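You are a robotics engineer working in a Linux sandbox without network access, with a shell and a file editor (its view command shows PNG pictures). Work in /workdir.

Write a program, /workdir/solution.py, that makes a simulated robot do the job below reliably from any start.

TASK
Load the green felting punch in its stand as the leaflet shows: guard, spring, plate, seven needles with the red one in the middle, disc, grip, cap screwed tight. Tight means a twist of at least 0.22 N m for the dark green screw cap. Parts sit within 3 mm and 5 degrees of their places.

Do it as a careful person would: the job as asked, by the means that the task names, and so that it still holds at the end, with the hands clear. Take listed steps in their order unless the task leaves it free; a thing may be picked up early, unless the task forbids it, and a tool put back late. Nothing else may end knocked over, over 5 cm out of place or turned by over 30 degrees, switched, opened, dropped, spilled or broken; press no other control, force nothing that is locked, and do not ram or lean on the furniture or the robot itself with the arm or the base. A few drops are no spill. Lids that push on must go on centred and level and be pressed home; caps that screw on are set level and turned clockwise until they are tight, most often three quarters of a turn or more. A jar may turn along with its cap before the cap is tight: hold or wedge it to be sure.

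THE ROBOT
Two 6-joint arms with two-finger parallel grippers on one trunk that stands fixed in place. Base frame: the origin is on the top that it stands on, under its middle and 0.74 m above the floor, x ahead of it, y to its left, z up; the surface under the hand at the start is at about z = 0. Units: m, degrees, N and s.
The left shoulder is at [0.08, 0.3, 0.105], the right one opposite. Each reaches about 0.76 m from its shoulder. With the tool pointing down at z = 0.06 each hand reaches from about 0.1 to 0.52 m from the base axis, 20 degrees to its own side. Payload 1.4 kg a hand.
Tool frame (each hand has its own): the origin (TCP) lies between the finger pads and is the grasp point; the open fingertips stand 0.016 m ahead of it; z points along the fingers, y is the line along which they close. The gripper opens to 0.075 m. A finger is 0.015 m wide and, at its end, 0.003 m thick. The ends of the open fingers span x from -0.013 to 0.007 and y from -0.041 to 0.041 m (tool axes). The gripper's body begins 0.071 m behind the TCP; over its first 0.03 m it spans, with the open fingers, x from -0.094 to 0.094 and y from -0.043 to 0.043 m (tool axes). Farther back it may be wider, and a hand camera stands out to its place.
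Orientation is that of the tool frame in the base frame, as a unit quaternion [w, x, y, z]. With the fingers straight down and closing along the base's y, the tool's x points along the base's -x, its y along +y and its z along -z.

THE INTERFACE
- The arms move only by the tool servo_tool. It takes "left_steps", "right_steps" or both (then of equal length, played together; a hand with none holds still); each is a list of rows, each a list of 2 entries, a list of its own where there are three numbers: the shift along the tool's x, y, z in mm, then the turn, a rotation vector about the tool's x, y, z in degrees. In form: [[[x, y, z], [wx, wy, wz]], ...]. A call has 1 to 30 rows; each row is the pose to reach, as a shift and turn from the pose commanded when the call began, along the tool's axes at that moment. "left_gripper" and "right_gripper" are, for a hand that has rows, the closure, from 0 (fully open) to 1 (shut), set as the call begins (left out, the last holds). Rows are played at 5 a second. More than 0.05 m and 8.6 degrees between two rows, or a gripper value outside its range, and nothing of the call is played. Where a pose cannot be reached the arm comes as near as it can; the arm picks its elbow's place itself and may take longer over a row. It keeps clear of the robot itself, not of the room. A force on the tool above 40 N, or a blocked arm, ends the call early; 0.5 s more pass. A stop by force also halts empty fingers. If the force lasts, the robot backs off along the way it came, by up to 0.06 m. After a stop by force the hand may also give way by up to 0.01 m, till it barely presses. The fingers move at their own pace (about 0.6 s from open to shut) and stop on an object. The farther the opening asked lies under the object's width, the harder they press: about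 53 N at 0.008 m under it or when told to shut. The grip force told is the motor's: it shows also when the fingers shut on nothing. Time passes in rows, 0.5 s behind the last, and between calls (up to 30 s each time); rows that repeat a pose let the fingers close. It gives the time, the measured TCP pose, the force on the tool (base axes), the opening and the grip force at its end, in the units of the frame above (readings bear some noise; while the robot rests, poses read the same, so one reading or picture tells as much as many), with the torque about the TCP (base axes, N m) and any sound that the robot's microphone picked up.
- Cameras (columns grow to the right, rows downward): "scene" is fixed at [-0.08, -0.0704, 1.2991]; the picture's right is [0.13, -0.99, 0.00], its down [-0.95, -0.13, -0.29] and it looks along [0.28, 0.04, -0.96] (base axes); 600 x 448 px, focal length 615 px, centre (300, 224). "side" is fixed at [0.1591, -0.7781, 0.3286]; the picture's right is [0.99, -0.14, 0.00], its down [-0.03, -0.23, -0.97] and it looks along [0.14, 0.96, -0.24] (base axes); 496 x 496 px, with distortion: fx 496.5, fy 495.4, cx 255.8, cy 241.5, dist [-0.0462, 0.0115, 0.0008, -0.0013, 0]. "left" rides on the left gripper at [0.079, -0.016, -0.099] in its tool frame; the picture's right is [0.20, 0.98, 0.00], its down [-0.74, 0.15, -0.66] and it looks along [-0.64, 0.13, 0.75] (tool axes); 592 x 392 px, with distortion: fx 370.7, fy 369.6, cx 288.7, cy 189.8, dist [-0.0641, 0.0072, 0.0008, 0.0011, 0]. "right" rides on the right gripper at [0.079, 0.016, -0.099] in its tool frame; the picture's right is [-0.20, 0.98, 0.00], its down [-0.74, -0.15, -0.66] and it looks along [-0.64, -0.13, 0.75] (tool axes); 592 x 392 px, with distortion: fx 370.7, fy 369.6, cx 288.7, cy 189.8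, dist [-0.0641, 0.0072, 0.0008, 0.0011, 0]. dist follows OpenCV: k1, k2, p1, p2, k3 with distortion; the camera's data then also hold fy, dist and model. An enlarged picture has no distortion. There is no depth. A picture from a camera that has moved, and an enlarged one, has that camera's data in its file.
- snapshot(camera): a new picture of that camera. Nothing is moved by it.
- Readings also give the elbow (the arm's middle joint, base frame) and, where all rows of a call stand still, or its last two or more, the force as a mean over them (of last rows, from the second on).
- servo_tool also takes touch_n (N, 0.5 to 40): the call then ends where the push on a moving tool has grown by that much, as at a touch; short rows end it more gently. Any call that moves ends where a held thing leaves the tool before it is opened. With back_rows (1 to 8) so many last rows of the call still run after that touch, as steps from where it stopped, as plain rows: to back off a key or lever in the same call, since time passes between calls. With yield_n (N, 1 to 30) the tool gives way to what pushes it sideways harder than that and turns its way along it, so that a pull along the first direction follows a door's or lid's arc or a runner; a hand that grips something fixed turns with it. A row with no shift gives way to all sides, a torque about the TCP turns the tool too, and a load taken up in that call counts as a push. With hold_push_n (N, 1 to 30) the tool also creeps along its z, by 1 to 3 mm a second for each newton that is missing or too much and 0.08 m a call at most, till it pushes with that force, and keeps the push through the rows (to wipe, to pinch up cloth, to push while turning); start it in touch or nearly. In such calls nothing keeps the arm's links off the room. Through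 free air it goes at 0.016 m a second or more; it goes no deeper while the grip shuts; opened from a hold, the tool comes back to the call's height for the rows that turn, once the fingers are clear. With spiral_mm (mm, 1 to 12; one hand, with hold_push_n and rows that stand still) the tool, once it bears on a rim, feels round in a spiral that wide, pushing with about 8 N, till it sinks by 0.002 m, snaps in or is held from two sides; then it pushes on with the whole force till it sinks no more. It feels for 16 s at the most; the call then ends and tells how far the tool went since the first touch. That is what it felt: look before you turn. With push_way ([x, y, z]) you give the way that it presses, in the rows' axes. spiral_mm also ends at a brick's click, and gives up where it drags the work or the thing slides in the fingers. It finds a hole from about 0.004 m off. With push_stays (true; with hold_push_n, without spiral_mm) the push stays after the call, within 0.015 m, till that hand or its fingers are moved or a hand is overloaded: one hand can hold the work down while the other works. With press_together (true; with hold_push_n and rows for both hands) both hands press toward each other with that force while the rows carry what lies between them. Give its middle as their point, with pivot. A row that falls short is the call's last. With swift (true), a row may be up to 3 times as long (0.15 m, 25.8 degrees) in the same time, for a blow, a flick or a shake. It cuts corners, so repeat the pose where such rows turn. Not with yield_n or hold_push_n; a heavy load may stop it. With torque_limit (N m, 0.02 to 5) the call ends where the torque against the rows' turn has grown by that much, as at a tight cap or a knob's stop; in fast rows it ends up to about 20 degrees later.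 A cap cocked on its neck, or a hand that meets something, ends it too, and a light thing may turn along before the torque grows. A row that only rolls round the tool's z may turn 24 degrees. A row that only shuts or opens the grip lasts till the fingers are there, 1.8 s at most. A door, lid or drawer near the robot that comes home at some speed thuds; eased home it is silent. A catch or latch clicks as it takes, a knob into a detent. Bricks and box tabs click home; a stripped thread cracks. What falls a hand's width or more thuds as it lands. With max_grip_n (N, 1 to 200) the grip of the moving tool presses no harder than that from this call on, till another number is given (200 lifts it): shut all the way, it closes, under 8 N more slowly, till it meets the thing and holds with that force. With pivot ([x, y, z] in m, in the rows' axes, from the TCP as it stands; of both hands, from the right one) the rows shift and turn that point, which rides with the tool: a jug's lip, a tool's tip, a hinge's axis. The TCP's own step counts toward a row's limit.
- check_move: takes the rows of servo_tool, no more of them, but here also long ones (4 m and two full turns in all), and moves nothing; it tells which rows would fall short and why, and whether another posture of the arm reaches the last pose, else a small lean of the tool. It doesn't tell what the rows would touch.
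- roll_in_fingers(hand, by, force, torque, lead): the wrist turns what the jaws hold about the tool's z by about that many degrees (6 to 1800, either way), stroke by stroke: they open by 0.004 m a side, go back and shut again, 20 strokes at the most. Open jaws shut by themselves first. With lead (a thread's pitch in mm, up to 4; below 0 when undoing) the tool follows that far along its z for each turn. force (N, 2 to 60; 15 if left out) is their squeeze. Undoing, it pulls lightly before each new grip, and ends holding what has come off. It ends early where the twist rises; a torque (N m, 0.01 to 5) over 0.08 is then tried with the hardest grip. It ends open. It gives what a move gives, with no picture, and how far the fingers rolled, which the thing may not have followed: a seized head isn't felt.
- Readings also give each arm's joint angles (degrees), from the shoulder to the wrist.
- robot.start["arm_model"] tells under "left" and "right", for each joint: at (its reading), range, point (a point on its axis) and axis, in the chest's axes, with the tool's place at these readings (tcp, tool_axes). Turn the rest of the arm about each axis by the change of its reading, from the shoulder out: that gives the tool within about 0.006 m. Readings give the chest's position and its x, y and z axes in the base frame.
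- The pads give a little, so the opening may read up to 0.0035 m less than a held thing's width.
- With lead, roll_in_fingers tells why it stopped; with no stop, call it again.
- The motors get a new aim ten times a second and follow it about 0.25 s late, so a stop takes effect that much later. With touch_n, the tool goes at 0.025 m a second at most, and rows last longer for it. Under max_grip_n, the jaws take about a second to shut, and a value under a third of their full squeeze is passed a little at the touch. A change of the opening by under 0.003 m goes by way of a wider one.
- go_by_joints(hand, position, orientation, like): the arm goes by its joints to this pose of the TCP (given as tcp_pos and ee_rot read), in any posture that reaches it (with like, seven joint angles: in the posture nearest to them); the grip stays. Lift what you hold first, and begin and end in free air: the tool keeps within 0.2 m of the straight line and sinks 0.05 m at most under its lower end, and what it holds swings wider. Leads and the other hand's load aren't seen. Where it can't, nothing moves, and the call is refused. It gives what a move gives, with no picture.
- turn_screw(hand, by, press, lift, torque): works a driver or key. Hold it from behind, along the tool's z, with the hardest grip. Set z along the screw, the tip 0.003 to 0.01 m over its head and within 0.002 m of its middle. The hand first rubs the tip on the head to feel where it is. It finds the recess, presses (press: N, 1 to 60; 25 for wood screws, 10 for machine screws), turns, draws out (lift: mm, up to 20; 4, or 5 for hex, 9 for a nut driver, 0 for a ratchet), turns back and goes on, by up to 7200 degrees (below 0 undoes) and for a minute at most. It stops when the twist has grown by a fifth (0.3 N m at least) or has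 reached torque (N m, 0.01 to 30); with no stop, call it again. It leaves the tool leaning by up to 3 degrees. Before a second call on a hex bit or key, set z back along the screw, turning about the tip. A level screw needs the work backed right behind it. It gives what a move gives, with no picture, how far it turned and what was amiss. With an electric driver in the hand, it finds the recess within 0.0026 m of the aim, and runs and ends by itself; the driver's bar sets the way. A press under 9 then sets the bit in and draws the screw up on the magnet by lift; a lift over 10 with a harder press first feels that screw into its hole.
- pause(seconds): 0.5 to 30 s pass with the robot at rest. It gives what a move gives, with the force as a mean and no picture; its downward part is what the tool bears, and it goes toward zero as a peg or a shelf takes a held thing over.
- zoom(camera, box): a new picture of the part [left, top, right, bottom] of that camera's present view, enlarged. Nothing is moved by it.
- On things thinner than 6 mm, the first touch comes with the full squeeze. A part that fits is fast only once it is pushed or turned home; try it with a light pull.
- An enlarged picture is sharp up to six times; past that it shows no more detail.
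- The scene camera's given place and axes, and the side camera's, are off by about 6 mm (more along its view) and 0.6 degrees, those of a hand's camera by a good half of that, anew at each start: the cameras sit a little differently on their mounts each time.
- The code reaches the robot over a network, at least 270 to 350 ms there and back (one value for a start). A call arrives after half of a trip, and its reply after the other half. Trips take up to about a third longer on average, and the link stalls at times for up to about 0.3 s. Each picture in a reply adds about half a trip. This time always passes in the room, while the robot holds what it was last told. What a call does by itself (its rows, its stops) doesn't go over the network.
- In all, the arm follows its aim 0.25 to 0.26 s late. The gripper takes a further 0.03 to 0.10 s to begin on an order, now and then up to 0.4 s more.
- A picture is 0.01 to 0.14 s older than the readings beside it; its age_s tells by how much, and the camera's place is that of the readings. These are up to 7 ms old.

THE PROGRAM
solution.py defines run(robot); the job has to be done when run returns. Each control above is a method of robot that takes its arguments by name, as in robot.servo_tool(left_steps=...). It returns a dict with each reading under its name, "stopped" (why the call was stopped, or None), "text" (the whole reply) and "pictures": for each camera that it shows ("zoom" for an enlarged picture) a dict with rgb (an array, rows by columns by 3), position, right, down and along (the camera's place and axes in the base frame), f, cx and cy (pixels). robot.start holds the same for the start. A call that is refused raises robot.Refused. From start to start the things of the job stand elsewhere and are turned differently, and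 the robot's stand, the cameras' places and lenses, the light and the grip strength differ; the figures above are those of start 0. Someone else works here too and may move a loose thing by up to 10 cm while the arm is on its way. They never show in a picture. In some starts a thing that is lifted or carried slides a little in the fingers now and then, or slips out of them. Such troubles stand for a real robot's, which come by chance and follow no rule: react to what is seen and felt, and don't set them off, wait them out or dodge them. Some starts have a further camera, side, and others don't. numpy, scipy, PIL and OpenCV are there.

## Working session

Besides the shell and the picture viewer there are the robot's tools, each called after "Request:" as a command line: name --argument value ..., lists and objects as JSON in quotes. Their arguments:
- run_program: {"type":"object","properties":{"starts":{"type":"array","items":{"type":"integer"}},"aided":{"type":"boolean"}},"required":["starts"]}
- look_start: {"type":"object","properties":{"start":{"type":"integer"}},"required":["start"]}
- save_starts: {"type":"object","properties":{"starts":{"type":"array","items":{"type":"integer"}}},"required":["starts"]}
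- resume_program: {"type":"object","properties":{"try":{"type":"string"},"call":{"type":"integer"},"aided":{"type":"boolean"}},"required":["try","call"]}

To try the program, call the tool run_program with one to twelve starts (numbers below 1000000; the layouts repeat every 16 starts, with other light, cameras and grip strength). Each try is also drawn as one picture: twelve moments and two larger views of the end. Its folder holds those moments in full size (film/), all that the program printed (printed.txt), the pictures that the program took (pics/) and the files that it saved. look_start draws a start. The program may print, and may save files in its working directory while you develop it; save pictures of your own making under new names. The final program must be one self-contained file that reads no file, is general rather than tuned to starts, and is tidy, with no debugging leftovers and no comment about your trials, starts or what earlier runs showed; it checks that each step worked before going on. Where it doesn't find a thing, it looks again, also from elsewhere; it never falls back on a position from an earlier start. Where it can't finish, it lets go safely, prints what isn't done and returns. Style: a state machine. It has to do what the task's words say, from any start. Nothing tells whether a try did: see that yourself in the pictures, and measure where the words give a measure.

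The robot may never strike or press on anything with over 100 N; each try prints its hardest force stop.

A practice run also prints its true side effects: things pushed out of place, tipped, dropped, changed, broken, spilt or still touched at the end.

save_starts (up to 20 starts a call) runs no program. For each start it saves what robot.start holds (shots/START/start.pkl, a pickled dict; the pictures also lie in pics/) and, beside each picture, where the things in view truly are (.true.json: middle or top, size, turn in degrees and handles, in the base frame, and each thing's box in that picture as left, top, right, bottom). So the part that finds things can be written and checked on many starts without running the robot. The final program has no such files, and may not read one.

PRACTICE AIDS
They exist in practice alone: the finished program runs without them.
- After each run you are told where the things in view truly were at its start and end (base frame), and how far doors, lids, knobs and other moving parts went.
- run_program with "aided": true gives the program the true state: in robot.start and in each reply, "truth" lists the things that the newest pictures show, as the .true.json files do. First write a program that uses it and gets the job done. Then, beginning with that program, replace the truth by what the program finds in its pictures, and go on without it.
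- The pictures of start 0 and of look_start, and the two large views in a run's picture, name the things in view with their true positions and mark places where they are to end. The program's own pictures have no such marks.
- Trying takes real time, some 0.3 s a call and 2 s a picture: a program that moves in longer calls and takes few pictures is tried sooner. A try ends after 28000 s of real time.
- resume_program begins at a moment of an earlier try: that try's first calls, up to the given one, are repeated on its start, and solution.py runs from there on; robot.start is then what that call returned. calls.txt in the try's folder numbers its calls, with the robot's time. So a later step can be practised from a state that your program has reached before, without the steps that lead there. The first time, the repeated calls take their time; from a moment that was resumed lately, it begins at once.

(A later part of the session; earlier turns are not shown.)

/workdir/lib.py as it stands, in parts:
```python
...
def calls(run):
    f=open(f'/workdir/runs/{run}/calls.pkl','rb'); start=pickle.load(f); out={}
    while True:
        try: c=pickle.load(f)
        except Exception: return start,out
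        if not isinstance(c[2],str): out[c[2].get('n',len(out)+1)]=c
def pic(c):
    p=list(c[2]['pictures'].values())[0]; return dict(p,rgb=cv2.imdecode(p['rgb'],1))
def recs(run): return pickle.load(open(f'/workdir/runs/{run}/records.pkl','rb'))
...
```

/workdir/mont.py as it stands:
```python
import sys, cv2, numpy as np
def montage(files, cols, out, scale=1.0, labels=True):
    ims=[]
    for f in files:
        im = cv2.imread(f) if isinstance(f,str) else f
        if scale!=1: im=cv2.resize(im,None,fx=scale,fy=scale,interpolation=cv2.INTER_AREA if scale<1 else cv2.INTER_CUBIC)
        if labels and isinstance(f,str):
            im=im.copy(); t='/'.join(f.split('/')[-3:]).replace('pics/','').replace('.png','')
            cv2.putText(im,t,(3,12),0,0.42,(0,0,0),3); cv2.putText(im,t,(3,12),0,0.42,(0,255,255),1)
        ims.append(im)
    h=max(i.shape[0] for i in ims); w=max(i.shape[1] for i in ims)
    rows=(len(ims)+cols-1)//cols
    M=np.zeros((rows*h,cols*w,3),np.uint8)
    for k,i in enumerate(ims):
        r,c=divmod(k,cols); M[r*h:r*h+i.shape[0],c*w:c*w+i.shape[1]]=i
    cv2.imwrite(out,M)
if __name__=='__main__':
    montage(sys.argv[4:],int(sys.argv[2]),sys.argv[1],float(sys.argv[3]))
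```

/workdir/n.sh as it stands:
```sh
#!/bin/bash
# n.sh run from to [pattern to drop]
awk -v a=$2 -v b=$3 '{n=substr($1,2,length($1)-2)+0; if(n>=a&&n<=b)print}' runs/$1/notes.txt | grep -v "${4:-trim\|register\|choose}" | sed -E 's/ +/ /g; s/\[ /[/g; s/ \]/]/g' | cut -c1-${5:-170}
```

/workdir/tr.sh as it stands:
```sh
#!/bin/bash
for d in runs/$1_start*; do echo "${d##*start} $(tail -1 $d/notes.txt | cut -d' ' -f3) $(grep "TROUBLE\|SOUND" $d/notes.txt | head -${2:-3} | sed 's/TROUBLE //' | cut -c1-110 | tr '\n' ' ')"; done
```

Request:
run_program --starts '[86,102,118,90,87,88,89,91,92,93,94,95]' --aided true

```text
start 86: the program ran to its end; ended at 1187 s after 806 calls; force stops 0; side effects: none; picture: runs/027_start86/film.png
truly, at the start (base frame, m): clear guard tube middle [0.163, 0.053, 0.018], turned -57.0 degrees; guard spring middle [0.177, 0.124, 0.012], turned -66.0 degrees; white needle plate middle [0.006, 0.161, 0.013], turned -163.0 degrees; yellow topped needle middle [0.265, 0.282, 0.047], turned -4.0 degrees; yellow topped needle middle [0.263, 0.252, 0.047], turned -4.0 degrees; black pressure disc middle [0.081, -0.066, 0.007], turned -106.0 degrees; orange grip ring middle [0.372, -0.202, 0.01], turned -127.0 degrees; dark green screw cap middle [0.283, -0.058, 0.022], turned 111.0 degrees; mended teal t-shirt middle [0.499, -0.367, 0.033], its own corners (two of the hem, then the upper outer ends) [[0.401, -0.393, 0.002], [0.492, -0.405, 0.002], [0.572, -0.434, 0.003], [0.458, -0.298, 0.003]], the middle of its top edge [0.601, -0.333, 0.009], 22% lying open; beech needle rack middle [0.257, 0.192, 0.023], turned -94.0 degrees; folded teal t-shirt middle [0.243, -0.374, 0.03], turned -89.0 degrees; folded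 teal t-shirt middle [0.249, -0.369, 0.01], turned -91.0 degrees; punch leaflet middle [0.433, 0.08, 0.133], turned -90.0 degrees; green punch barrel middle [0.215, -0.03, 0.07], turned -90.0 degrees
truly, at the end (base frame, m): clear guard tube middle [0.214, -0.03, 0.038], turned -49.0 degrees; guard spring middle [0.214, -0.031, 0.067], turned -105.0 degrees; white needle plate middle [0.214, -0.03, 0.093], turned -93.0 degrees; yellow topped needle middle [0.223, -0.029, 0.062], turned -68.0 degrees; yellow topped needle middle [0.223, -0.038, 0.062], turned -68.0 degrees; black pressure disc middle [0.214, -0.03, 0.109], turned -131.0 degrees; orange grip ring middle [0.214, -0.03, 0.07], turned -92.0 degrees; dark green screw cap middle [0.215, -0.03, 0.102], turned 140.0 degrees; folded teal t-shirt middle [0.243, -0.374, 0.03], turned -89.0 degrees; folded teal t-shirt middle [0.249, -0.369, 0.01], turned -91.0 degrees; mended teal t-shirt middle [0.499, -0.367, 0.033], its own corners (two of the hem, then the upper outer ends) [[0.401, -0.393, 0.002], [0.492, -0.405, 0.002], [0.572, -0.434, 0.003], [0.458, -0.298, 0.003]], the middle of its top edge [0.601, -0.333, 0.009], 22% lying open; beech needle rack middle [0.259, 0.192, 0.023], turned -94.0 degrees; punch leaflet middle [0.434, 0.081, 0.133], turned -90.0 degrees

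start 102: the program ran to its end; ended at 1344 s after 952 calls; force stops 0; side effects: none; picture: runs/027_start102/film.png
truly, at the start (base frame, m): clear guard tube middle [0.163, 0.053, 0.018], turned -57.0 degrees; guard spring middle [0.177, 0.124, 0.012], turned -66.0 degrees; white needle plate middle [0.006, 0.161, 0.013], turned -163.0 degrees; yellow topped needle middle [0.265, 0.282, 0.047], turned -4.0 degrees; yellow topped needle middle [0.263, 0.252, 0.047], turned -4.0 degrees; black pressure disc middle [0.081, -0.066, 0.007], turned -106.0 degrees; orange grip ring middle [0.372, -0.202, 0.01], turned -127.0 degrees; dark green screw cap middle [0.283, -0.058, 0.022], turned 111.0 degrees; mended teal t-shirt middle [0.499, -0.367, 0.033], its own corners (two of the hem, then the upper outer ends) [[0.401, -0.393, 0.002], [0.492, -0.405, 0.002], [0.572, -0.434, 0.003], [0.458, -0.298, 0.003]], the middle of its top edge [0.601, -0.333, 0.009], 22% lying open; beech needle rack middle [0.257, 0.192, 0.023], turned -94.0 degrees; folded teal t-shirt middle [0.243, -0.374, 0.03], turned -89.0 degrees; folded teal t-shirt middle [0.249, -0.369, 0.01], turned -91.0 degrees; punch leaflet middle [0.433, 0.08, 0.133], turned -90.0 degrees; green punch barrel middle [0.215, -0.03, 0.07], turned -90.0 degrees
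truly, at the end (base frame, m): clear guard tube middle [0.215, -0.03, 0.038], turned -55.0 degrees; guard spring middle [0.214, -0.03, 0.067], turned -108.0 degrees; white needle plate middle [0.214, -0.031, 0.093], turned -93.0 degrees; yellow topped needle middle [0.224, -0.028, 0.062], turned -43.0 degrees; yellow topped needle middle [0.223, -0.038, 0.062], turned -67.0 degrees; black pressure disc middle [0.214, -0.03, 0.109], turned -140.0 degrees; orange grip ring middle [0.215, -0.029, 0.07], turned -90.0 degrees; dark green screw cap middle [0.215, -0.03, 0.102], turned 143.0 degrees; folded teal t-shirt middle [0.243, -0.374, 0.03], turned -89.0 degrees; folded teal t-shirt middle [0.249, -0.369, 0.01], turned -91.0 degrees; mended teal t-shirt middle [0.499, -0.367, 0.033], its own corners (two of the hem, then the upper outer ends) [[0.401, -0.393, 0.002], [0.492, -0.405, 0.002], [0.572, -0.434, 0.003], [0.458, -0.298, 0.003]], the middle of its top edge [0.601, -0.333, 0.009], 22% lying open; beech needle rack middle [0.25, 0.201, 0.023], turned -116.0 degrees; punch leaflet middle [0.433, 0.08, 0.133], turned -90.0 degrees

start 118: the program ran to its end; ended at 1140 s after 786 calls; force stops 0; side effects: none; picture: runs/027_start118/film.png
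truly, at the start (base frame, m): clear guard tube middle [0.163, 0.053, 0.018], turned -57.0 degrees; guard spring middle [0.177, 0.124, 0.012], turned -66.0 degrees; white needle plate middle [0.006, 0.161, 0.013], turned -163.0 degrees; yellow topped needle middle [0.265, 0.282, 0.047], turned -4.0 degrees; yellow topped needle middle [0.263, 0.252, 0.047], turned -4.0 degrees; black pressure disc middle [0.081, -0.066, 0.007], turned -106.0 degrees; orange grip ring middle [0.372, -0.202, 0.01], turned -127.0 degrees; dark green screw cap middle [0.283, -0.058, 0.022], turned 111.0 degrees; mended teal t-shirt middle [0.499, -0.367, 0.033], its own corners (two of the hem, then the upper outer ends) [[0.401, -0.393, 0.002], [0.492, -0.405, 0.002], [0.572, -0.434, 0.003], [0.458, -0.298, 0.003]], the middle of its top edge [0.601, -0.333, 0.009], 22% lying open; beech needle rack middle [0.257, 0.192, 0.023], turned -94.0 degrees; folded teal t-shirt middle [0.243, -0.374, 0.03], turned -89.0 degrees; folded teal t-shirt middle [0.249, -0.369, 0.01], turned -91.0 degrees; punch leaflet middle [0.433, 0.08, 0.133], turned -90.0 degrees; green punch barrel middle [0.215, -0.03, 0.07], turned -90.0 degrees
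truly, at the end (base frame, m): clear guard tube middle [0.215, -0.03, 0.038], turned -50.0 degrees; guard spring middle [0.215, -0.031, 0.067], turned -83.0 degrees; white needle plate middle [0.215, -0.03, 0.093], turned -93.0 degrees; yellow topped needle middle [0.224, -0.028, 0.062], turned -66.0 degrees; yellow topped needle middle [0.224, -0.037, 0.062], turned -69.0 degrees; black pressure disc middle [0.215, -0.031, 0.109], turned -130.0 degrees; orange grip ring middle [0.214, -0.03, 0.07], turned -86.0 degrees; dark green screw cap middle [0.215, -0.03, 0.102], turned 140.0 degrees; folded teal t-shirt middle [0.243, -0.374, 0.03], turned -89.0 degrees; folded teal t-shirt middle [0.249, -0.369, 0.01], turned -91.0 degrees; mended teal t-shirt middle [0.499, -0.367, 0.033], its own corners (two of the hem, then the upper outer ends) [[0.401, -0.393, 0.002], [0.492, -0.405, 0.002], [0.572, -0.434, 0.003], [0.458, -0.298, 0.003]], the middle of its top edge [0.601, -0.333, 0.009], 22% lying open; beech needle rack middle [0.26, 0.192, 0.023], turned -94.0 degrees; punch leaflet middle [0.433, 0.081, 0.133], turned -90.0 degrees

start 90: the program ran to its end; ended at 1341 s after 934 calls; force stops 0; side effects: none; picture: runs/027_start90/film.png
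truly, at the start (base frame, m): clear guard tube middle [0.01, 0.112, 0.018], turned -144.0 degrees; guard spring middle [0.134, 0.027, 0.012], turned -120.0 degrees; white needle plate middle [0.165, 0.226, 0.013], turned 70.0 degrees; black pressure disc middle [0.138, -0.303, 0.007], turned 100.0 degrees; orange grip ring middle [0.322, -0.242, 0.01], turned -22.0 degrees; dark green screw cap middle [0.138, -0.119, 0.022], turned 116.0 degrees; mended teal t-shirt middle [0.499, -0.467, 0.033], its own corners (two of the hem, then the upper outer ends) [[0.401, -0.493, 0.002], [0.492, -0.505, 0.002], [0.572, -0.534, 0.003], [0.458, -0.398, 0.003]], the middle of its top edge [0.601, -0.433, 0.009], 22% lying open; green punch barrel middle [0.215, -0.13, 0.07], turned -90.0 degrees; folded teal t-shirt middle [0.243, -0.474, 0.03], turned -89.0 degrees; folded teal t-shirt middle [0.249, -0.469, 0.01], turned -91.0 degrees; punch leaflet middle [0.498, -0.008, 0.133], turned -81.0 degrees; beech needle rack middle [0.307, 0.004, 0.023], turned -87.0 degrees; light switch rocker middle [0.686, 0.25, 0.453], turned to 7.0 degrees (shut -7.0, open 7.0)
truly, at the end (base frame, m): clear guard tube middle [0.216, -0.13, 0.038], turned -146.0 degrees; guard spring middle [0.215, -0.13, 0.067], turned -122.0 degrees; white needle plate middle [0.215, -0.13, 0.093], turned 29.0 degrees; black pressure disc middle [0.216, -0.13, 0.109], turned 73.0 degrees; orange grip ring middle [0.215, -0.13, 0.07], turned 13.0 degrees; dark green screw cap middle [0.215, -0.13, 0.102], turned 143.0 degrees; folded teal t-shirt middle [0.243, -0.474, 0.03], turned -89.0 degrees; folded teal t-shirt middle [0.249, -0.469, 0.01], turned -91.0 degrees; mended teal t-shirt middle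 [0.499, -0.467, 0.033], its own corners (two of the hem, then the upper outer ends) [[0.401, -0.493, 0.002], [0.492, -0.505, 0.002], [0.572, -0.534, 0.003], [0.458, -0.398, 0.003]], the middle of its top edge [0.601, -0.433, 0.009], 22% lying open; green punch barrel middle [0.215, -0.13, 0.07], turned -91.0 degrees
truly, parts that move: light switch rocker turns from -7 (shut) to 7 (open) degrees: 7 at the start, 7 to 7 on the way, 7 at the end

start 87: the program ran to its end; ended at 1100 s after 753 calls; force stops 0; side effects: none; picture: runs/027_start87/film.png
truly, at the start (base frame, m): clear guard tube middle [0.356, -0.137, 0.018], turned 21.0 degrees; guard spring middle [0.216, 0.058, 0.012], turned -75.0 degrees; white needle plate middle [0.256, 0.243, 0.013], turned 115.0 degrees; yellow topped needle middle [0.402, 0.217, 0.047], turned -20.0 degrees; yellow topped needle middle [0.391, 0.189, 0.047], turned -20.0 degrees; yellow topped needle middle [0.381, 0.161, 0.047], turned -20.0 degrees; black pressure disc middle [0.394, -0.043, 0.007], turned -41.0 degrees; orange grip ring middle [0.123, -0.084, 0.01], turned 54.0 degrees; dark green screw cap middle [0.244, -0.236, 0.022], turned 101.0 degrees; beech needle rack middle [0.368, 0.133, 0.023], turned -110.0 degrees; folded teal t-shirt middle [0.293, -0.424, 0.03], turned -89.0 degrees; folded teal t-shirt middle [0.299, -0.419, 0.01], turned -91.0 degrees; mended teal t-shirt middle [0.549, -0.417, 0.033], its own corners (two of the hem, then the upper outer ends) [[0.451, -0.443, 0.002], [0.542, -0.455, 0.002], [0.622, -0.484, 0.003], [0.508, -0.348, 0.003]], the middle of its top edge [0.651, -0.383, 0.009], 22% lying open; green punch barrel middle [0.265, -0.08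, 0.07], turned -90.0 degrees; punch leaflet middle [0.566, 0.031, 0.133], turned -89.0 degrees
truly, at the end (base frame, m): clear guard tube middle [0.265, -0.08, 0.038], turned 34.0 degrees; guard spring middle [0.265, -0.08, 0.067], turned -88.0 degrees; white needle plate middle [0.264, -0.08, 0.093], turned 28.0 degrees; yellow topped needle middle [0.258, -0.087, 0.062], turned -66.0 degrees; yellow topped needle middle [0.257, -0.078, 0.062], turned -69.0 degrees; yellow topped needle middle [0.264, -0.074, 0.062], turned -95.0 degrees; orange grip ring middle [0.264, -0.08, 0.07], turned 36.0 degrees; dark green screw cap middle [0.265, -0.08, 0.102], turned 126.0 degrees; folded teal t-shirt middle [0.293, -0.424, 0.03], turned -89.0 degrees; folded teal t-shirt middle [0.299, -0.419, 0.01], turned -91.0 degrees; mended teal t-shirt middle [0.549, -0.417, 0.033], its own corners (two of the hem, then the upper outer ends) [[0.451, -0.443, 0.002], [0.542, -0.455, 0.002], [0.622, -0.484, 0.003], [0.508, -0.348, 0.003]], the middle of its top edge [0.651, -0.383, 0.009], 22% lying open; beech needle rack middle [0.371, 0.132, 0.023], turned -110.0 degrees; green punch barrel middle [0.265, -0.08, 0.07], turned -92.0 degrees
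truly, parts that move: light switch rocker turns from -7 (shut) to 7 (open) degrees: 7 at the start, 7 to 7 on the way, 7 at the end

start 88: the program ran to its end; ended at 1199 s after 825 calls; force stops 0; side effects: none; picture: runs/027_start88/film.png
truly, at the start (base frame, m): clear guard tube middle [0.158, -0.126, 0.018], turned 1.0 degrees; guard spring middle [0.245, 0.095, 0.012], turned 167.0 degrees; white needle plate middle [0.181, 0.246, 0.013], turned 12.0 degrees; yellow topped needle middle [0.404, 0.234, 0.047], turned -21.0 degrees; yellow topped needle middle [0.393, 0.206, 0.047], turned -21.0 degrees; yellow topped needle middle [0.382, 0.178, 0.047], turned -21.0 degrees; black pressure disc middle [0.383, -0.007, 0.007], turned -50.0 degrees; orange grip ring middle [0.389, -0.122, 0.01], turned -158.0 degrees; dark green screw cap middle [0.194, -0.02, 0.022], turned -178.0 degrees; beech needle rack middle [0.369, 0.151, 0.023], turned -111.0 degrees; folded teal t-shirt middle [0.293, -0.424, 0.03], turned -89.0 degrees; folded teal t-shirt middle [0.299, -0.419, 0.01], turned -91.0 degrees; mended teal t-shirt middle [0.549, -0.417, 0.033], its own corners (two of the hem, then the upper outer ends) [[0.451, -0.443, 0.002], [0.542, -0.455, 0.002], [0.622, -0.484, 0.003], [0.508, -0.348, 0.003]], the middle of its top edge [0.651, -0.383, 0.009], 22% lying open; green punch barrel middle [0.265, -0.08, 0.07], turned -90.0 degrees; punch leaflet middle [0.566, 0.003, 0.133], turned -88.0 degrees
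truly, at the end (base frame, m): clear guard tube middle [0.265, -0.079, 0.038], turned -5.0 degrees; guard spring middle [0.264, -0.079, 0.067], turned 165.0 degrees; white needle plate middle [0.264, -0.079, 0.093], turned 26.0 degrees; yellow topped needle middle [0.273, -0.087, 0.062], turned -80.0 degrees; yellow topped needle middle [0.265, -0.091, 0.062], turned -64.0 degrees; yellow topped needle middle [0.258, -0.086, 0.062], turned -68.0 degrees; black pressure disc middle [0.264, -0.079, 0.109], turned -79.0 degrees; orange grip ring middle [0.264, -0.08, 0.07], turned -143.0 degrees; dark green screw cap middle [0.265, -0.08, 0.102], turned -178.0 degrees; folded teal t-shirt middle [0.293, -0.424, 0.03], turned -89.0 degrees; folded teal t-shirt middle [0.299, -0.419, 0.01], turned -91.0 degrees; mended teal t-shirt middle [0.549, -0.417, 0.033], its own corners (two of the hem, then the upper outer ends) [[0.451, -0.443, 0.002], [0.542, -0.455, 0.002], [0.622, -0.484, 0.003], [0.508, -0.348, 0.003]], the middle of its top edge [0.651, -0.383, 0.009], 22% lying open; beech needle rack middle [0.372, 0.15, 0.023], turned -111.0 degrees; green punch barrel middle [0.265, -0.08, 0.07], turned -92.0 degrees
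truly, parts that move: light switch rocker turns from -7 (shut) to 7 (open) degrees: 7 at the start, 7 to 7 on the way, 7 at the end

start 89: the program ran to its end; ended at 1154 s after 760 calls; force stops 0; side effects: none; picture: runs/027_start89/film.png
truly, at the start (base frame, m): clear guard tube middle [0.357, 0.163, 0.018], turned 157.0 degrees; guard spring middle [0.157, 0.13, 0.012], turned -52.0 degrees; white needle plate middle [0.237, 0.362, 0.013], turned -84.0 degrees; black pressure disc middle [0.306, -0.184, 0.007], turned -81.0 degrees; orange grip ring middle [0.174, -0.19, 0.01], turned -111.0 degrees; dark green screw cap middle [0.28, -0.116, 0.022], turned -123.0 degrees; mended teal t-shirt middle [0.499, -0.367, 0.033], its own corners (two of the hem, then the upper outer ends) [[0.401, -0.393, 0.002], [0.492, -0.405, 0.002], [0.572, -0.434, 0.003], [0.458, -0.298, 0.003]], the middle of its top edge [0.601, -0.333, 0.009], 22% lying open; folded teal t-shirt middle [0.243, -0.374, 0.03], turned -89.0 degrees; beech needle rack middle [0.28, 0.165, 0.023], turned -90.0 degrees; folded teal t-shirt middle [0.249, -0.369, 0.01], turned -91.0 degrees; punch leaflet middle [0.531, -0.003, 0.133], turned -95.0 degrees; green punch barrel middle [0.215, -0.03, 0.07], turned -90.0 degrees; light switch rocker middle [0.686, 0.35, 0.453], turned to 7.0 degrees (shut -7.0, open 7.0)
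truly, at the end (base frame, m): clear guard tube middle [0.215, -0.03, 0.038], turned 105.0 degrees; guard spring middle [0.214, -0.029, 0.067], turned -30.0 degrees; white needle plate middle [0.215, -0.029, 0.093], turned 149.0 degrees; black pressure disc middle [0.214, -0.029, 0.109], turned -52.0 degrees; orange grip ring middle [0.214, -0.03, 0.07], turned -99.0 degrees; dark green screw cap middle [0.215, -0.03, 0.102], turned -112.0 degrees; folded teal t-shirt middle [0.243, -0.374, 0.03], turned -89.0 degrees; folded teal t-shirt middle [0.249, -0.369, 0.01], turned -91.0 degrees; mended teal t-shirt middle [0.499, -0.367, 0.033], its own corners (two of the hem, then the upper outer ends) [[0.401, -0.393, 0.002], [0.492, -0.405, 0.002], [0.572, -0.434, 0.003], [0.458, -0.298, 0.003]], the middle of its top edge [0.601, -0.333, 0.009], 22% lying open; beech needle rack middle [0.283, 0.165, 0.023], turned -90.0 degrees
truly, parts that move: light switch rocker turns from -7 (shut) to 7 (open) degrees: 7 at the start, 7 to 7 on the way, 7 at the end

start 91: the program ran to its end; ended at 1146 s after 767 calls; force stops 0; side effects: none; picture: runs/027_start91/film.png
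truly, at the start (base frame, m): clear guard tube middle [0.1, -0.047, 0.018], turned -145.0 degrees; guard spring middle [0.225, 0.115, 0.012], turned -113.0 degrees; white needle plate middle [0.196, 0.28, 0.013], turned 77.0 degrees; red topped needle middle [0.352, 0.089, 0.047], turned 13.0 degrees; yellow topped needle middle [0.325, 0.206, 0.047], turned 13.0 degrees; yellow topped needle middle [0.331, 0.177, 0.047], turned 13.0 degrees; yellow topped needle middle [0.338, 0.147, 0.047], turned 13.0 degrees; yellow topped needle middle [0.345, 0.118, 0.047], turned 13.0 degrees; black pressure disc middle [0.308, -0.24, 0.007], turned -166.0 degrees; orange grip ring middle [0.35, -0.139, 0.01], turned 70.0 degrees; dark green screw cap middle [0.146, -0.22, 0.022], turned 93.0 degrees; folded teal t-shirt middle [0.293, -0.424, 0.03], turned -89.0 degrees; folded teal t-shirt middle [0.299, -0.419, 0.01], turned -91.0 degrees; beech needle rack middle [0.343, 0.118, 0.023], turned -77.0 degrees; mended teal t-shirt middle [0.549, -0.417, 0.033], its own corners (two of the hem, then the upper outer ends) [[0.451, -0.443, 0.002], [0.542, -0.455, 0.002], [0.622, -0.484, 0.003], [0.508, -0.348, 0.003]], the middle of its top edge [0.651, -0.383, 0.009], 22% lying open; green punch barrel middle [0.265, -0.08, 0.07], turned -90.0 degrees
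truly, at the end (base frame, m): clear guard tube middle [0.265, -0.08, 0.038], turned 179.0 degrees; guard spring middle [0.265, -0.079, 0.067], turned -126.0 degrees; white needle plate middle [0.265, -0.081, 0.093], turned 87.0 degrees; red topped needle middle [0.267, -0.083, 0.062], turned -65.0 degrees; yellow topped needle middle [0.274, -0.087, 0.062], turned -63.0 degrees; yellow topped needle middle [0.266, -0.092, 0.062], turned -67.0 degrees; yellow topped needle middle [0.259, -0.087, 0.062], turned -64.0 degrees; yellow topped needle middle [0.259, -0.078, 0.062], turned -67.0 degrees; black pressure disc middle [0.266, -0.081, 0.109], turned -134.0 degrees; orange grip ring middle [0.265, -0.08, 0.07], turned 92.0 degrees; dark green screw cap middle [0.265, -0.08, 0.102], turned 133.0 degrees; folded teal t-shirt middle [0.293, -0.424, 0.03], turned -89.0 degrees; folded teal t-shirt middle [0.299, -0.419, 0.01], turned -91.0 degrees; mended teal t-shirt middle [0.549, -0.417, 0.033], its own corners (two of the hem, then the upper outer ends) [[0.451, -0.443, 0.002], [0.542, -0.455, 0.002], [0.622, -0.484, 0.003], [0.508, -0.348, 0.003]], the middle of its top edge [0.651, -0.383, 0.009], 22% lying open; green punch barrel middle [0.265, -0.08, 0.07], turned -92.0 degrees; beech needle rack middle [0.345, 0.118, 0.023], turned -77.0 degrees

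start 92: the program ran to its end; ended at 1265 s after 821 calls; force stops 0; side effects: none; picture: runs/027_start92/film.png
truly, at the start (base frame, m): clear guard tube middle [0.133, 0.03, 0.018], turned -136.0 degrees; guard spring middle [0.218, 0.035, 0.012], turned -109.0 degrees; white needle plate middle [0.222, 0.232, 0.013], turned 106.0 degrees; red topped needle middle [0.329, 0.117, 0.047], turned -1.0 degrees; yellow topped needle middle [0.328, 0.087, 0.047], turned -1.0 degrees; yellow topped needle middle [0.327, 0.057, 0.047], turned -1.0 degrees; yellow topped needle middle [0.331, 0.237, 0.047], turned -1.0 degrees; yellow topped needle middle [0.331, 0.207, 0.047], turned -1.0 degrees; yellow topped needle middle [0.33, 0.177, 0.047], turned -1.0 degrees; yellow topped needle middle [0.329, 0.147, 0.047], turned -1.0 degrees; black pressure disc middle [0.262, -0.237, 0.007], turned 169.0 degrees; orange grip ring middle [0.135, -0.069, 0.01], turned -108.0 degrees; dark green screw cap middle [0.179, -0.156, 0.022], turned -77.0 degrees; beech needle rack middle [0.327, 0.147, 0.023], turned -91.0 degrees; folded teal t-shirt middle [0.293, -0.424, 0.03], turned -89.0 degrees; folded teal t-shirt middle [0.299, -0.419, 0.01], turned -91.0 degrees
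truly, at the end (base frame, m): clear guard tube middle [0.265, -0.08, 0.038], turned 162.0 degrees; guard spring middle [0.264, -0.079, 0.067], turned -115.0 degrees; white needle plate middle [0.265, -0.079, 0.093], turned 148.0 degrees; red topped needle middle [0.266, -0.082, 0.062], turned -70.0 degrees; yellow topped needle middle [0.258, -0.077, 0.062], turned -68.0 degrees; yellow topped needle middle [0.265, -0.073, 0.062], turned -71.0 degrees; yellow topped needle middle [0.274, -0.077, 0.062], turned -63.0 degrees; yellow topped needle middle [0.274, -0.086, 0.062], turned -65.0 degrees; yellow topped needle middle [0.266, -0.091, 0.062], turned -63.0 degrees; yellow topped needle middle [0.258, -0.086, 0.062], turned -68.0 degrees; orange grip ring middle [0.264, -0.08, 0.07], turned -134.0 degrees; dark green screw cap middle [0.265, -0.08, 0.102], turned -46.0 degrees; folded teal t-shirt middle [0.293, -0.424, 0.03], turned -89.0 degrees; folded teal t-shirt middle [0.299, -0.419, 0.01], turned -91.0 degrees; mended teal t-shirt middle [0.549, -0.417, 0.033], its own corners (two of the hem, then the upper outer ends) [[0.451, -0.443, 0.002], [0.542, -0.455, 0.002], [0.622, -0.484, 0.003], [0.508, -0.348, 0.003]], the middle of its top edge [0.651, -0.383, 0.009], 22% lying open; beech needle rack middle [0.329, 0.148, 0.023], turned -91.0 degrees

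start 93: the program ran to its end; ended at 438 s after 231 calls; force stops 0; side effects: none; picture: runs/027_start93/film.png
truly, at the start (base frame, m): clear guard tube middle [0.236, 0.228, 0.018], turned 90.0 degrees; guard spring middle [0.213, 0.16, 0.012], turned -118.0 degrees; white needle plate middle [0.004, 0.114, 0.013], turned -178.0 degrees; red topped needle middle [0.334, 0.071, 0.047], turned 1.0 degrees; yellow topped needle middle [0.332, 0.191, 0.047], turned 1.0 degrees; yellow topped needle middle [0.333, 0.161, 0.047], turned 1.0 degrees; yellow topped needle middle [0.333, 0.131, 0.047], turned 1.0 degrees; yellow topped needle middle [0.333, 0.101, 0.047], turned 1.0 degrees; black pressure disc middle [0.079, -0.075, 0.007], turned 102.0 degrees; orange grip ring middle [0.207, -0.154, 0.01], turned -76.0 degrees; dark green screw cap middle [0.316, -0.192, 0.022], turned -158.0 degrees; mended teal t-shirt middle [0.499, -0.367, 0.033], its own corners (two of the hem, then the upper outer ends) [[0.401, -0.393, 0.002], [0.492, -0.405, 0.002], [0.572, -0.434, 0.003], [0.458, -0.298, 0.003]], the middle of its top edge [0.601, -0.333, 0.009], 22% lying open; punch leaflet middle [0.502, 0.105, 0.133], turned -88.0 degrees; beech needle rack middle [0.331, 0.101, 0.023], turned -89.0 degrees; folded teal t-shirt middle [0.243, -0.374, 0.03], turned -89.0 degrees; folded teal t-shirt middle [0.249, -0.369, 0.01], turned -91.0 degrees
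truly, at the end (base frame, m): clear guard tube middle [0.236, 0.228, 0.018], turned 90.0 degrees; guard spring middle [0.213, 0.16, 0.012], turned -118.0 degrees; white needle plate middle [0.004, 0.114, 0.013], turned -178.0 degrees; red topped needle middle [0.334, 0.071, 0.047], turned 1.0 degrees; yellow topped needle middle [0.334, 0.041, 0.047], turned 1.0 degrees; yellow topped needle middle [0.335, 0.011, 0.047], turned 1.0 degrees; yellow topped needle middle [0.332, 0.191, 0.047], turned 1.0 degrees; yellow topped needle middle [0.333, 0.161, 0.047], turned 1.0 degrees; yellow topped needle middle [0.333, 0.131, 0.047], turned 1.0 degrees; yellow topped needle middle [0.333, 0.101, 0.047], turned 1.0 degrees; black pressure disc middle [0.079, -0.075, 0.007], turned 102.0 degrees; orange grip ring middle [0.207, -0.154, 0.01], turned -76.0 degrees; dark green screw cap middle [0.316, -0.192, 0.022], turned -158.0 degrees; folded teal t-shirt middle [0.243, -0.374, 0.03], turned -89.0 degrees; folded teal t-shirt middle [0.249, -0.369, 0.01], turned -91.0 degrees; mended teal t-shirt middle [0.499, -0.367, 0.033], its own corners (two of the hem, then the upper outer ends) [[0.401, -0.393, 0.002], [0.492, -0.405, 0.002], [0.572, -0.434, 0.003], [0.458, -0.298, 0.003]], the middle of its top edge [0.601, -0.333, 0.009], 22% lying open
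Not done: guard, spring, plate, red needle, needle 1, needle 2, needle 3, needle 4, needle 5, needle 6, disc, grip, cap, tightening the cap

start 94: the program ran to its end; ended at 1177 s after 799 calls; force stops 0; side effects: none; picture: runs/027_start94/film.png
truly, at the start (base frame, m): clear guard tube middle [0.125, -0.159, 0.018], turned -71.0 degrees; guard spring middle [0.165, 0.071, 0.012], turned -88.0 degrees; white needle plate middle [0.106, 0.087, 0.013], turned -65.0 degrees; black pressure disc middle [0.347, -0.195, 0.007], turned -6.0 degrees; orange grip ring middle [0.208, -0.185, 0.01], turned 58.0 degrees; dark green screw cap middle [0.144, -0.056, 0.022], turned 112.0 degrees; folded teal t-shirt middle [0.293, -0.424, 0.03], turned -89.0 degrees; folded teal t-shirt middle [0.299, -0.419, 0.01], turned -91.0 degrees; mended teal t-shirt middle [0.549, -0.417, 0.033], its own corners (two of the hem, then the upper outer ends) [[0.451, -0.443, 0.002], [0.542, -0.455, 0.002], [0.622, -0.484, 0.003], [0.508, -0.348, 0.003]], the middle of its top edge [0.651, -0.383, 0.009], 22% lying open; beech needle rack middle [0.329, 0.12, 0.023], turned -97.0 degrees; punch leaflet middle [0.49, 0.072, 0.133], turned -91.0 degrees; green punch barrel middle [0.265, -0.08, 0.07], turned -90.0 degrees
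truly, at the end (base frame, m): clear guard tube middle [0.265, -0.08, 0.038], turned -48.0 degrees; guard spring middle [0.266, -0.08, 0.067], turned -80.0 degrees; white needle plate middle [0.265, -0.08, 0.093], turned -32.0 degrees; black pressure disc middle [0.265, -0.08, 0.109], turned 13.0 degrees; orange grip ring middle [0.266, -0.08, 0.07], turned 132.0 degrees; dark green screw cap middle [0.265, -0.08, 0.102], turned 75.0 degrees; folded teal t-shirt middle [0.293, -0.424, 0.03], turned -89.0 degrees; folded teal t-shirt middle [0.299, -0.419, 0.01], turned -91.0 degrees; mended teal t-shirt middle [0.549, -0.417, 0.033], its own corners (two of the hem, then the upper outer ends) [[0.451, -0.443, 0.002], [0.542, -0.455, 0.002], [0.622, -0.484, 0.003], [0.508, -0.348, 0.003]], the middle of its top edge [0.651, -0.383, 0.009], 22% lying open; green punch barrel middle [0.265, -0.08, 0.07], turned -92.0 degrees; beech needle rack middle [0.332, 0.12, 0.023], turned -98.0 degrees

start 95: the program ran to its end; ended at 737 s after 510 calls; force stops 0; side effects: none; picture: runs/027_start95/film.png
truly, at the start (base frame, m): clear guard tube middle [0.232, 0.155, 0.018], turned 91.0 degrees; guard spring middle [0.241, 0.059, 0.012], turned -105.0 degrees; white needle plate middle [0.301, 0.255, 0.013], turned 123.0 degrees; red topped needle middle [0.373, 0.06, 0.047], turned 17.0 degrees; yellow topped needle middle [0.381, 0.031, 0.047], turned 17.0 degrees; yellow topped needle middle [0.39, 0.002, 0.047], turned 17.0 degrees; yellow topped needle middle [0.338, 0.175, 0.047], turned 17.0 degrees; yellow topped needle middle [0.347, 0.146, 0.047], turned 17.0 degrees; yellow topped needle middle [0.355, 0.117, 0.047], turned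 17.0 degrees; yellow topped needle middle [0.364, 0.089, 0.047], turned 17.0 degrees; black pressure disc middle [0.141, -0.16, 0.007], turned 1.0 degrees; orange grip ring middle [0.376, -0.166, 0.01], turned 60.0 degrees; dark green screw cap middle [0.162, -0.067, 0.022], turned 57.0 degrees; folded teal t-shirt middle [0.293, -0.424, 0.03], turned -89.0 degrees; folded teal t-shirt middle [0.299, -0.419, 0.01], turned -91.0 degrees; mended teal t-shirt middle [0.549, -0.417, 0.033], its own corners (two of the hem, then the upper outer ends) [[0.451, -0.443, 0.002], [0.542, -0.455, 0.002], [0.622, -0.484, 0.003], [0.508, -0.348, 0.003]], the middle of its top edge [0.651, -0.383, 0.009], 22% lying open
truly, at the end (base frame, m): clear guard tube middle [0.265, -0.079, 0.038], turned 68.0 degrees; guard spring middle [0.265, -0.08, 0.067], turned -116.0 degrees; white needle plate middle [0.264, -0.079, 0.093], turned 90.0 degrees; red topped needle middle [0.265, -0.082, 0.063], turned -71.0 degrees; yellow topped needle middle [0.265, -0.068, 0.062], turned 48.0 degrees; yellow topped needle middle [0.273, -0.073, 0.062], turned 43.0 degrees; yellow topped needle middle [0.287, 0.184, 0.048], turned 44.0 degrees; yellow topped needle middle [0.306, 0.163, 0.048], turned 43.0 degrees; yellow topped needle middle [0.324, 0.139, 0.048], turned 21.0 degrees; yellow topped needle middle [0.257, -0.077, 0.063], turned -60.0 degrees; black pressure disc middle [0.141, -0.16, 0.007], turned 1.0 degrees; orange grip ring middle [0.376, -0.166, 0.01], turned 60.0 degrees; dark green screw cap middle [0.162, -0.067, 0.022], turned 57.0 degrees; folded teal t-shirt middle [0.293, -0.424, 0.03], turned -89.0 degrees; folded teal t-shirt middle [0.299, -0.419, 0.01], turned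 -91.0 degrees; mended teal t-shirt middle [0.549, -0.417, 0.033], its own corners (two of the hem, then the upper outer ends) [[0.451, -0.443, 0.002], [0.542, -0.455, 0.002], [0.622, -0.484, 0.003], [0.508, -0.348, 0.003]], the middle of its top edge [0.651, -0.383, 0.009], 22% lying open
Not done: needle 4, needle 5, needle 6, disc, grip, cap, tightening the cap
```

```bash
cd /workdir; cp solution.py old/solution_027.py; ./tr.sh 027 14 | cut -c1-150; ./n.sh 027_start93 0 60 trim 170 | head -60
```

```text
102 2481.77 [256] draw the red needle sticks in the rack [291] draw the red needle sticks in the rack [314] draw the rack is not where it was [337] dr
118 2437.74 
86 2470.33 
87 2344.85 
88 2506.01 [590] insert the grip does not go in 
89 2406.31 
90 2535.6 [170] pick the plate is not where it was 
91 2204.55 
92 2561.98 
93 667.7 [87] search the guard is nowhere to be seen [114] search the guard is nowhere to be seen [146] search the guard is nowhere to be seen [174] s
94 2310.91 
95 1045.95 [350] draw the needle 4 sticks in the rack [373] read_rack the rack is not where it was [411] draw the needle 4 sticks in the rack [443] dr
[0] STATE prepare guard t 0
[1] mount left [0.72 -4.2 -0.36] 0.95
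[5] mount right [-1. 3.81 -3.08] 0.94
[8] STATE survey guard t 9.8
[21] found leaflet 1.0
[21] found barrel 0.81 [225. -16. 0.] next 0.08
[22] standing [221.32 -15.38 7.99] 0.12 0.81
[22] found rack 0.83
[23] standing [336.86 116.27 9.42] 0.89 0.89
[23] found grip 0.89 [217. -140. 0.] next -0.04
[23] found cap 0.76 [327. -178. 0.] next -0.03
[23] found plate 0.38 [251. 248. 0.] next -0.13
[23] found disc 0.78 [89. -60. 0.] next 0.1
[23] found guard 0.01 [100. -398. 0.] next -0.17
[23] found spring 0.47 [226. 179. 0.] next 0.23
[23] STATE calibrate guard t 15.6
[27] calibrate left [66.38 1.93 92.55 77.61 88.8 -8.54] [-10.67 -26.14 5.32] [-1.16 -0.82 -2.11] 0.75
[31] calibrate left [68.27 19.21 78.59 72.86 88.94 -8.9] [1.81 0.78 0.49] [-0.41 -0.04 -0.14] 0.87
[35] calibrate left [57.23 6.61 96.74 57.12 73.65 -42.66] [-0.29 0.24 -0.76] [-0.26 -0.05 0.39] 0.87
[39] calibrate left [71.32 -5.24 111.85 63.74 89.48 -6.07] [-1.01 -0.25 0.42] [-0.27 0.17 -0.18] 0.88
[43] calibrate left [70.31 12.56 88.04 63.12 96.84 21.91] [1.26 0.01 0.41] [-0.2 -0.01 0.25] 0.87
[43] errors left [0.05 0.51 -0.06 1.27 -0.15 2.59 12.83 18.52 -0.5 0.03] [0.77 0.24 0.56 0.27 0.19 0.17]
[50] calibrate right [63.74 -3.76 97.56 78.35 88.44 -11.15] [-6.12 -26.57 -1.93] [-1.22 1.98 -2.67] 0.68
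[54] calibrate right [61.15 7.45 93.04 73.55 87.39 -10.86] [-1.89 0.73 -0.1] [0.28 -0.01 -0.14] 0.83
[58] calibrate right [64.58 -7.67 110.84 60.66 105.97 45.15] [-0.02 -0.4 0.32] [0.17 0.07 0.18] 0.84
```

```bash
cd /workdir && python3 - <<'E'
from lib import *
s,C=calls('027_start93')
for n in range(15,22): cv2.imwrite(f'v/t{n}.png',pic(C[n])['rgb'][:,:,::-1])
for r in recs('027_start93'):
    if r['kind']=='top' and r['n']<=23 and (np.linalg.norm(r['centre'][:2]-[15,130])<25 or np.linalg.norm(r['centre'][:2]-[251,248])<15): print(r['centre'],round(r['score'],2),r['looks'])
E
python3 mont.py v/m.jpg 2 1 v/t21.png v/t16.png v/t17.png v/t20.png
```

```text
[245. 248.  20.] 0.35 [-0.07 -0.   -0.    0.16  0.03]
[245. 246.  20.] 0.59 [-0.06 -0.    0.    0.08 -0.3 ]
[  5. 126.  38.] 0.3 [ 0.02  0.04 -0.02  0.1   0.02]
[237. 249.  38.] 0.49 [ 0.17 -0.    0.    0.17  0.07]
[ 22. 130.  25.] 0.29 [-0.21  0.03 -0.02  0.15  0.46]
[251. 248.  25.] 0.75 [ 0.23 -0.01  0.    0.07  0.18]
[ 28. 125.  10.] 0.36 [-0.21  0.03 -0.03  0.16  0.4 ]
[256. 250.  10.] 0.42 [ 0.14 -0.01  0.    0.15  0.02]
[257. 254.  10.] 0.87 [ 0.14 -0.   -0.    0.08  0.21]
[239. 244.  10.] 0.57 [-0.    0.   -0.    0.11  0.16]
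[ 23. 125.  35.] 0.33 [-0.17  0.03 -0.02  0.12  0.44]
[ 24. 124.  35.] 0.35 [-0.15  0.02 -0.02  0.11  0.41]
[247. 245.  35.] 0.35 [ 0.24 -0.01  0.    0.15  0.02]
[245. 245.  35.] 0.74 [ 0.26 -0.01  0.    0.02  0.16]
[ 26. 127.  16.] 0.35 [-0.17  0.03 -0.02  0.11  0.44]
[ 26. 129.  16.] 0.35 [-0.16  0.02 -0.02  0.14  0.44]
[253. 248.  16.] 0.44 [ 0.23 -0.01  0.    0.16  0.02]
[255. 252.  16.] 0.82 [ 0.23 -0.01  0.    0.07  0.2 ]
```

View /workdir/v/m.jpg

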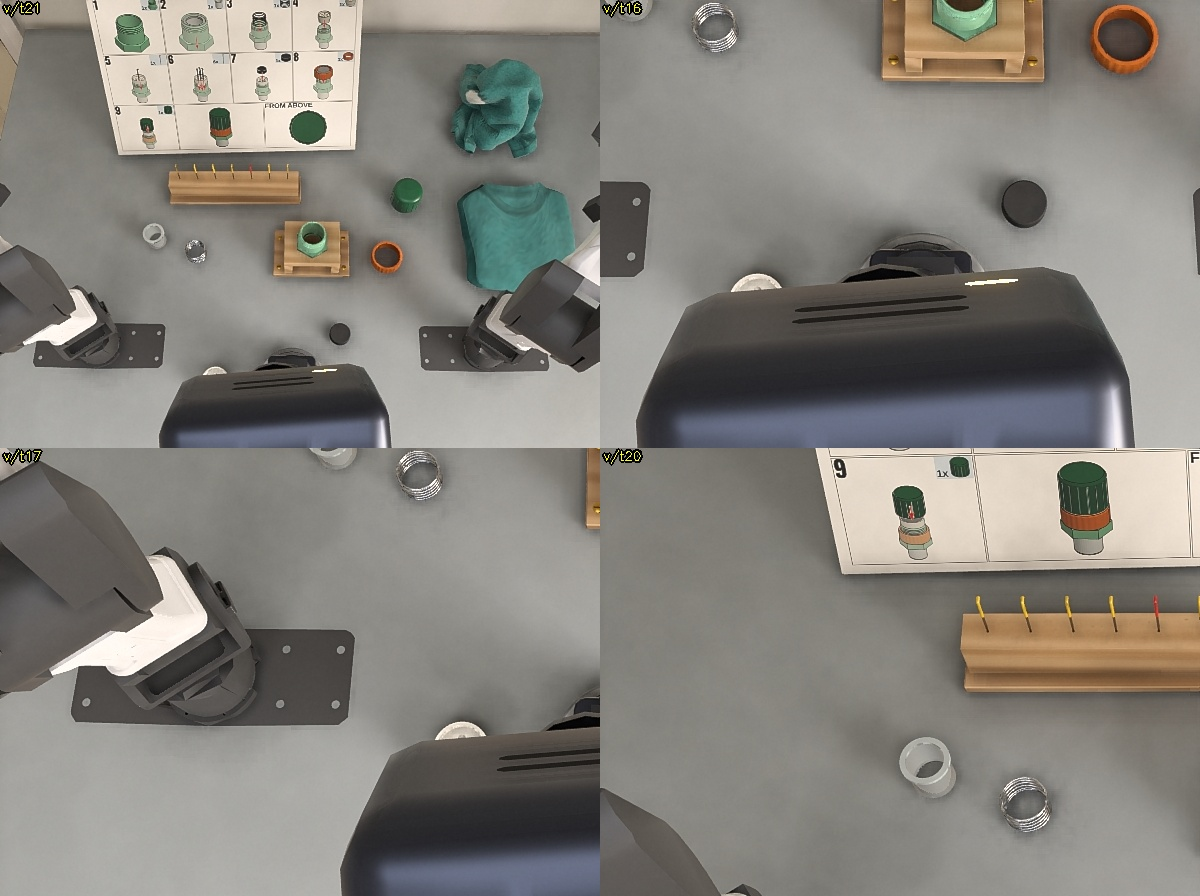

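```bash
cd /workdir && ./n.sh 027_start95 335 520 'trim\|slot\|found\|standing' 170 | head -75; ./n.sh 027_start102 240 400 'trim\|slot\|found\|standing' 170 | head -70
```

```text
[335] register right [-0.06 0. -0.25] 0.65
[335] paint [0.52 0.46] []
[335] placed needle 3 [0. 0. 23.] 0.0 0.0 TRUE [-0. -2.] t1 z[0.023, 0.102]
[335] STATE choose needle 4 t 483.4
[335] STATE draw needle 4 t 483.4
[335] grasp plan needle 4 2.15 left (-20, 25, 0)
[341] rack left [0.72 -0.64 -1.68] 0.63 0.0 0.69
[341] needle 4 [0.45 0.83 70.49] 1.0 0.73
[344] at grasp [0.19 -0.19 0.5] [0.06 -0.19 1.18]
[345] gripped 0.8
[347] rack left [0.86 2.63 1.53] 1.06 0.0 0.36
[350] TROUBLE draw the needle 4 sticks in the rack
[350] STATE recover needle 4 t 507.4
[351] STATE survey needle 4 t 508.7
[365] STATE calibrate needle 4 t 519.5
[365] STATE choose needle 4 t 519.5
[365] STATE read_rack needle 4 t 519.5
[373] rack left [3.47 5.92 -4.1] 0.79 0.0 0.37
[373] TROUBLE read_rack the rack is not where it was
[373] STATE recover needle 4 t 538.2
[374] STATE survey needle 4 t 540.3
[388] STATE calibrate needle 4 t 548.9
[388] STATE choose needle 4 t 548.9
[388] STATE read_rack needle 4 t 548.9
[396] rack left [-0.9 4.64 -0.23] 0.1 0.0 0.42
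[396] STATE draw needle 4 t 567.0
[396] grasp plan needle 4 2.97 left (10, 25, 0)
[402] rack left [-2.35 0.17 -0.43] 0.14 0.0 0.57
[402] needle 4 [0. 0.03 69.75] 0.4 0.73
[405] at grasp [0.54 -0.21 0.26] [0.25 0.24 -0.16]
[406] gripped 0.8
[408] rack left [-4.29 6.11 6.58] 1.86 0.0 0.47
[408] after lift [-4.24 5.19 8.57] 7.51 0.8 [-1.3 0.7 -6.2]
[411] TROUBLE draw the needle 4 sticks in the rack
[411] STATE recover needle 4 t 589.7
[412] STATE survey needle 4 t 591.0
[423] STATE calibrate needle 4 t 596.0
[423] STATE choose needle 4 t 596.0
[423] STATE read_rack needle 4 t 596.0
[428] rack left [-0.63 2.12 -0.59] 0.24 0.0 0.4
[428] STATE draw needle 4 t 612.0
[428] grasp plan needle 4 4.18 left (-10, 35, 0)
[434] rack left [0.09 -0.96 -0.36] 0.33 0.0 0.64
[434] needle 4 [0.15 0.25 69.73] 1.4 0.7
[437] at grasp [-0.31 -0.11 0.08] [0.29 0.03 1.21]
[438] gripped 0.8
[440] rack left [2.63 1.08 2.53] 2.41 0.0 0.33
[443] TROUBLE draw the needle 4 sticks in the rack
[443] STATE recover needle 4 t 635.0
[444] STATE survey needle 4 t 636.2
[455] STATE calibrate needle 4 t 641.4
[455] STATE choose needle 4 t 641.4
[455] STATE read_rack needle 4 t 641.4
[460] rack left [0.72 2.72 -1.77] 0.8 0.0 0.42
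[460] STATE draw needle 4 t 657.6
[460] grasp plan needle 4 4.8 left (20, 35, 0)
[466] rack left [3.3 0.89 -3.5] 0.7 0.0 0.52
[466] needle 4 [-0. -0.08 69.5] 0.2 0.71
[468] at grasp [-1.07 0.22 -1.04] [0.34 -0.11 0.01]
[469] gripped 0.6
[471] rack left [-1.62 6.42 5.85] 0.75 0.0 0.47
[471] after lift [-2.42 6.8 7.57] 9.68 0.6 [-0.3 0.8 -5.7]
[474] TROUBLE draw the needle 4 sticks in the rack
[474] STATE recover needle 4 t 679.5
[475] STATE survey needle 4 t 680.8
[486] STATE calibrate needle 4 t 685.9
[486] STATE choose needle 4 t 685.9
[486] STATE read_rack needle 4 t 685.9
[491] rack left [-0.24 -0.71 1.44] 0.74 0.0 0.44
[491] STATE draw needle 4 t 701.6
[491] grasp plan needle 4 5.31 left (-90, 25, 0)
[497] rack left [-4.24 -1.03 -3.03] 0.95 0.0 0.73
[497] needle 4 [-0.16 0.09 69.93] 2.6 0.75
[500] at grasp [0.1 -0.15 0.94] [0.02 0.09 -1.14]
[501] gripped 3.9
[241] rack left [4.74 3.75 -4.43] 0.09 0.0 0.78
[241] STATE draw red needle t 319.4
[241] grasp plan red needle 1.05 left (-30, 20, 0)
[247] rack left [-1.07 -1.39 -4.9] 0.0 0.0 0.77
[247] needle 2 [0. -0. 70.75] 0.0 0.7
[250] at grasp [0.29 -0.05 1.05] [-0.13 0.36 -0.87]
[251] gripped 0.9
[253] rack left [-2.44 -2.53 7.28] 3.1 0.0 0.41
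[253] after lift [-2.7 -1.11 11.77] 6.73 0.9 [0.3 1.9 -5.6]
[256] TROUBLE draw the red needle sticks in the rack
[256] STATE recover red needle t 341.9
[257] STATE survey red needle t 343.2
[271] STATE calibrate red needle t 350.9
[271] STATE choose red needle t 350.9
[271] STATE read_rack red needle t 350.9
[276] rack left [2.61 2.9 -1.95] 0.29 0.0 0.68
[276] STATE draw red needle t 365.7
[276] grasp plan red needle 2.06 left (0, 20, 0)
[282] rack left [-3.18 -0.82 -1.91] 0.03 0.0 0.64
[282] needle 2 [-0.49 1.47 70.24] 0.8 0.7
[285] at grasp [-0.14 -0. 0.06] [0.34 -0.15 0.94]
[286] gripped 0.7
[288] rack left [-0.92 0.91 6.43] 2.73 0.01 0.59
[288] after lift [-0.14 1.94 9.62] 6.84 0.7 [0.1 0.8 -6.8]
[291] TROUBLE draw the red needle sticks in the rack
[291] STATE recover red needle t 388.0
[292] STATE survey red needle t 389.2
[303] STATE calibrate red needle t 394.0
[303] STATE choose red needle t 394.0
[303] STATE read_rack red needle t 394.0
[308] rack left [3.17 3.32 -5.11] 0.21 0.0 0.47
[308] STATE draw red needle t 410.3
[308] grasp plan red needle 2.14 left (-40, 30, 0)
[314] rack left [-0.03 -2.71 -3.44] 0.18 0.0 0.4
[314] TROUBLE draw the rack is not where it was
[314] STATE recover red needle t 415.8
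[315] STATE survey red needle t 418.1
[326] STATE calibrate red needle t 423.3
[326] STATE choose red needle t 423.3
[326] STATE read_rack red needle t 423.3
[331] rack left [2.73 2.42 -2.96] 0.14 0.01 0.55
[331] STATE draw red needle t 439.3
[331] grasp plan red needle 2.36 left (-60, 20, 0)
[337] rack left [-1.62 -1.75 -4.13] 0.35 0.0 0.4
[337] TROUBLE draw the rack is not where it was
[337] STATE recover red needle t 444.9
[338] STATE survey red needle t 447.1
[349] STATE calibrate red needle t 452.9
[349] STATE choose red needle t 452.9
[349] STATE read_rack red needle t 452.9
[354] rack left [2.73 2.61 -2.36] 0.15 0.0 0.63
[354] STATE draw red needle t 468.4
[354] grasp plan red needle 2.87 left (-10, 30, 0)
[360] rack left [-1.66 -0.89 -1.75] 0.16 0.0 0.64
[360] needle 2 [-0.49 1.86 70.25] 0.4 0.68
[369] at grasp [-0.34 0.3 -0.65] [0. -0.21 -0.13]
[370] gripped 0.9
[372] rack left [-1.42 1.81 7.55] 0.74 0.0 0.34
[375] TROUBLE draw the red needle sticks in the rack
[375] STATE recover red needle t 498.2
[376] STATE survey red needle t 499.4
[387] STATE calibrate red needle t 504.0
[387] STATE choose red needle t 504.0
[387] STATE read_rack red needle t 504.0
[392] rack left [2.75 3.67 -5.78] 0.08 0.0 0.72
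[392] STATE draw red needle t 520.4
[392] grasp plan red needle 4.01 left (-70, 30, 0)
[398] rack left [1.76 -3.63 -4.77] 0.18 0.0 0.67
[398] needle 2 [0.18 0.24 69.98] 1.4 0.75
[400] at grasp [-0.27 -0.23 0.52] [0.07 0.18 -0.11]
```

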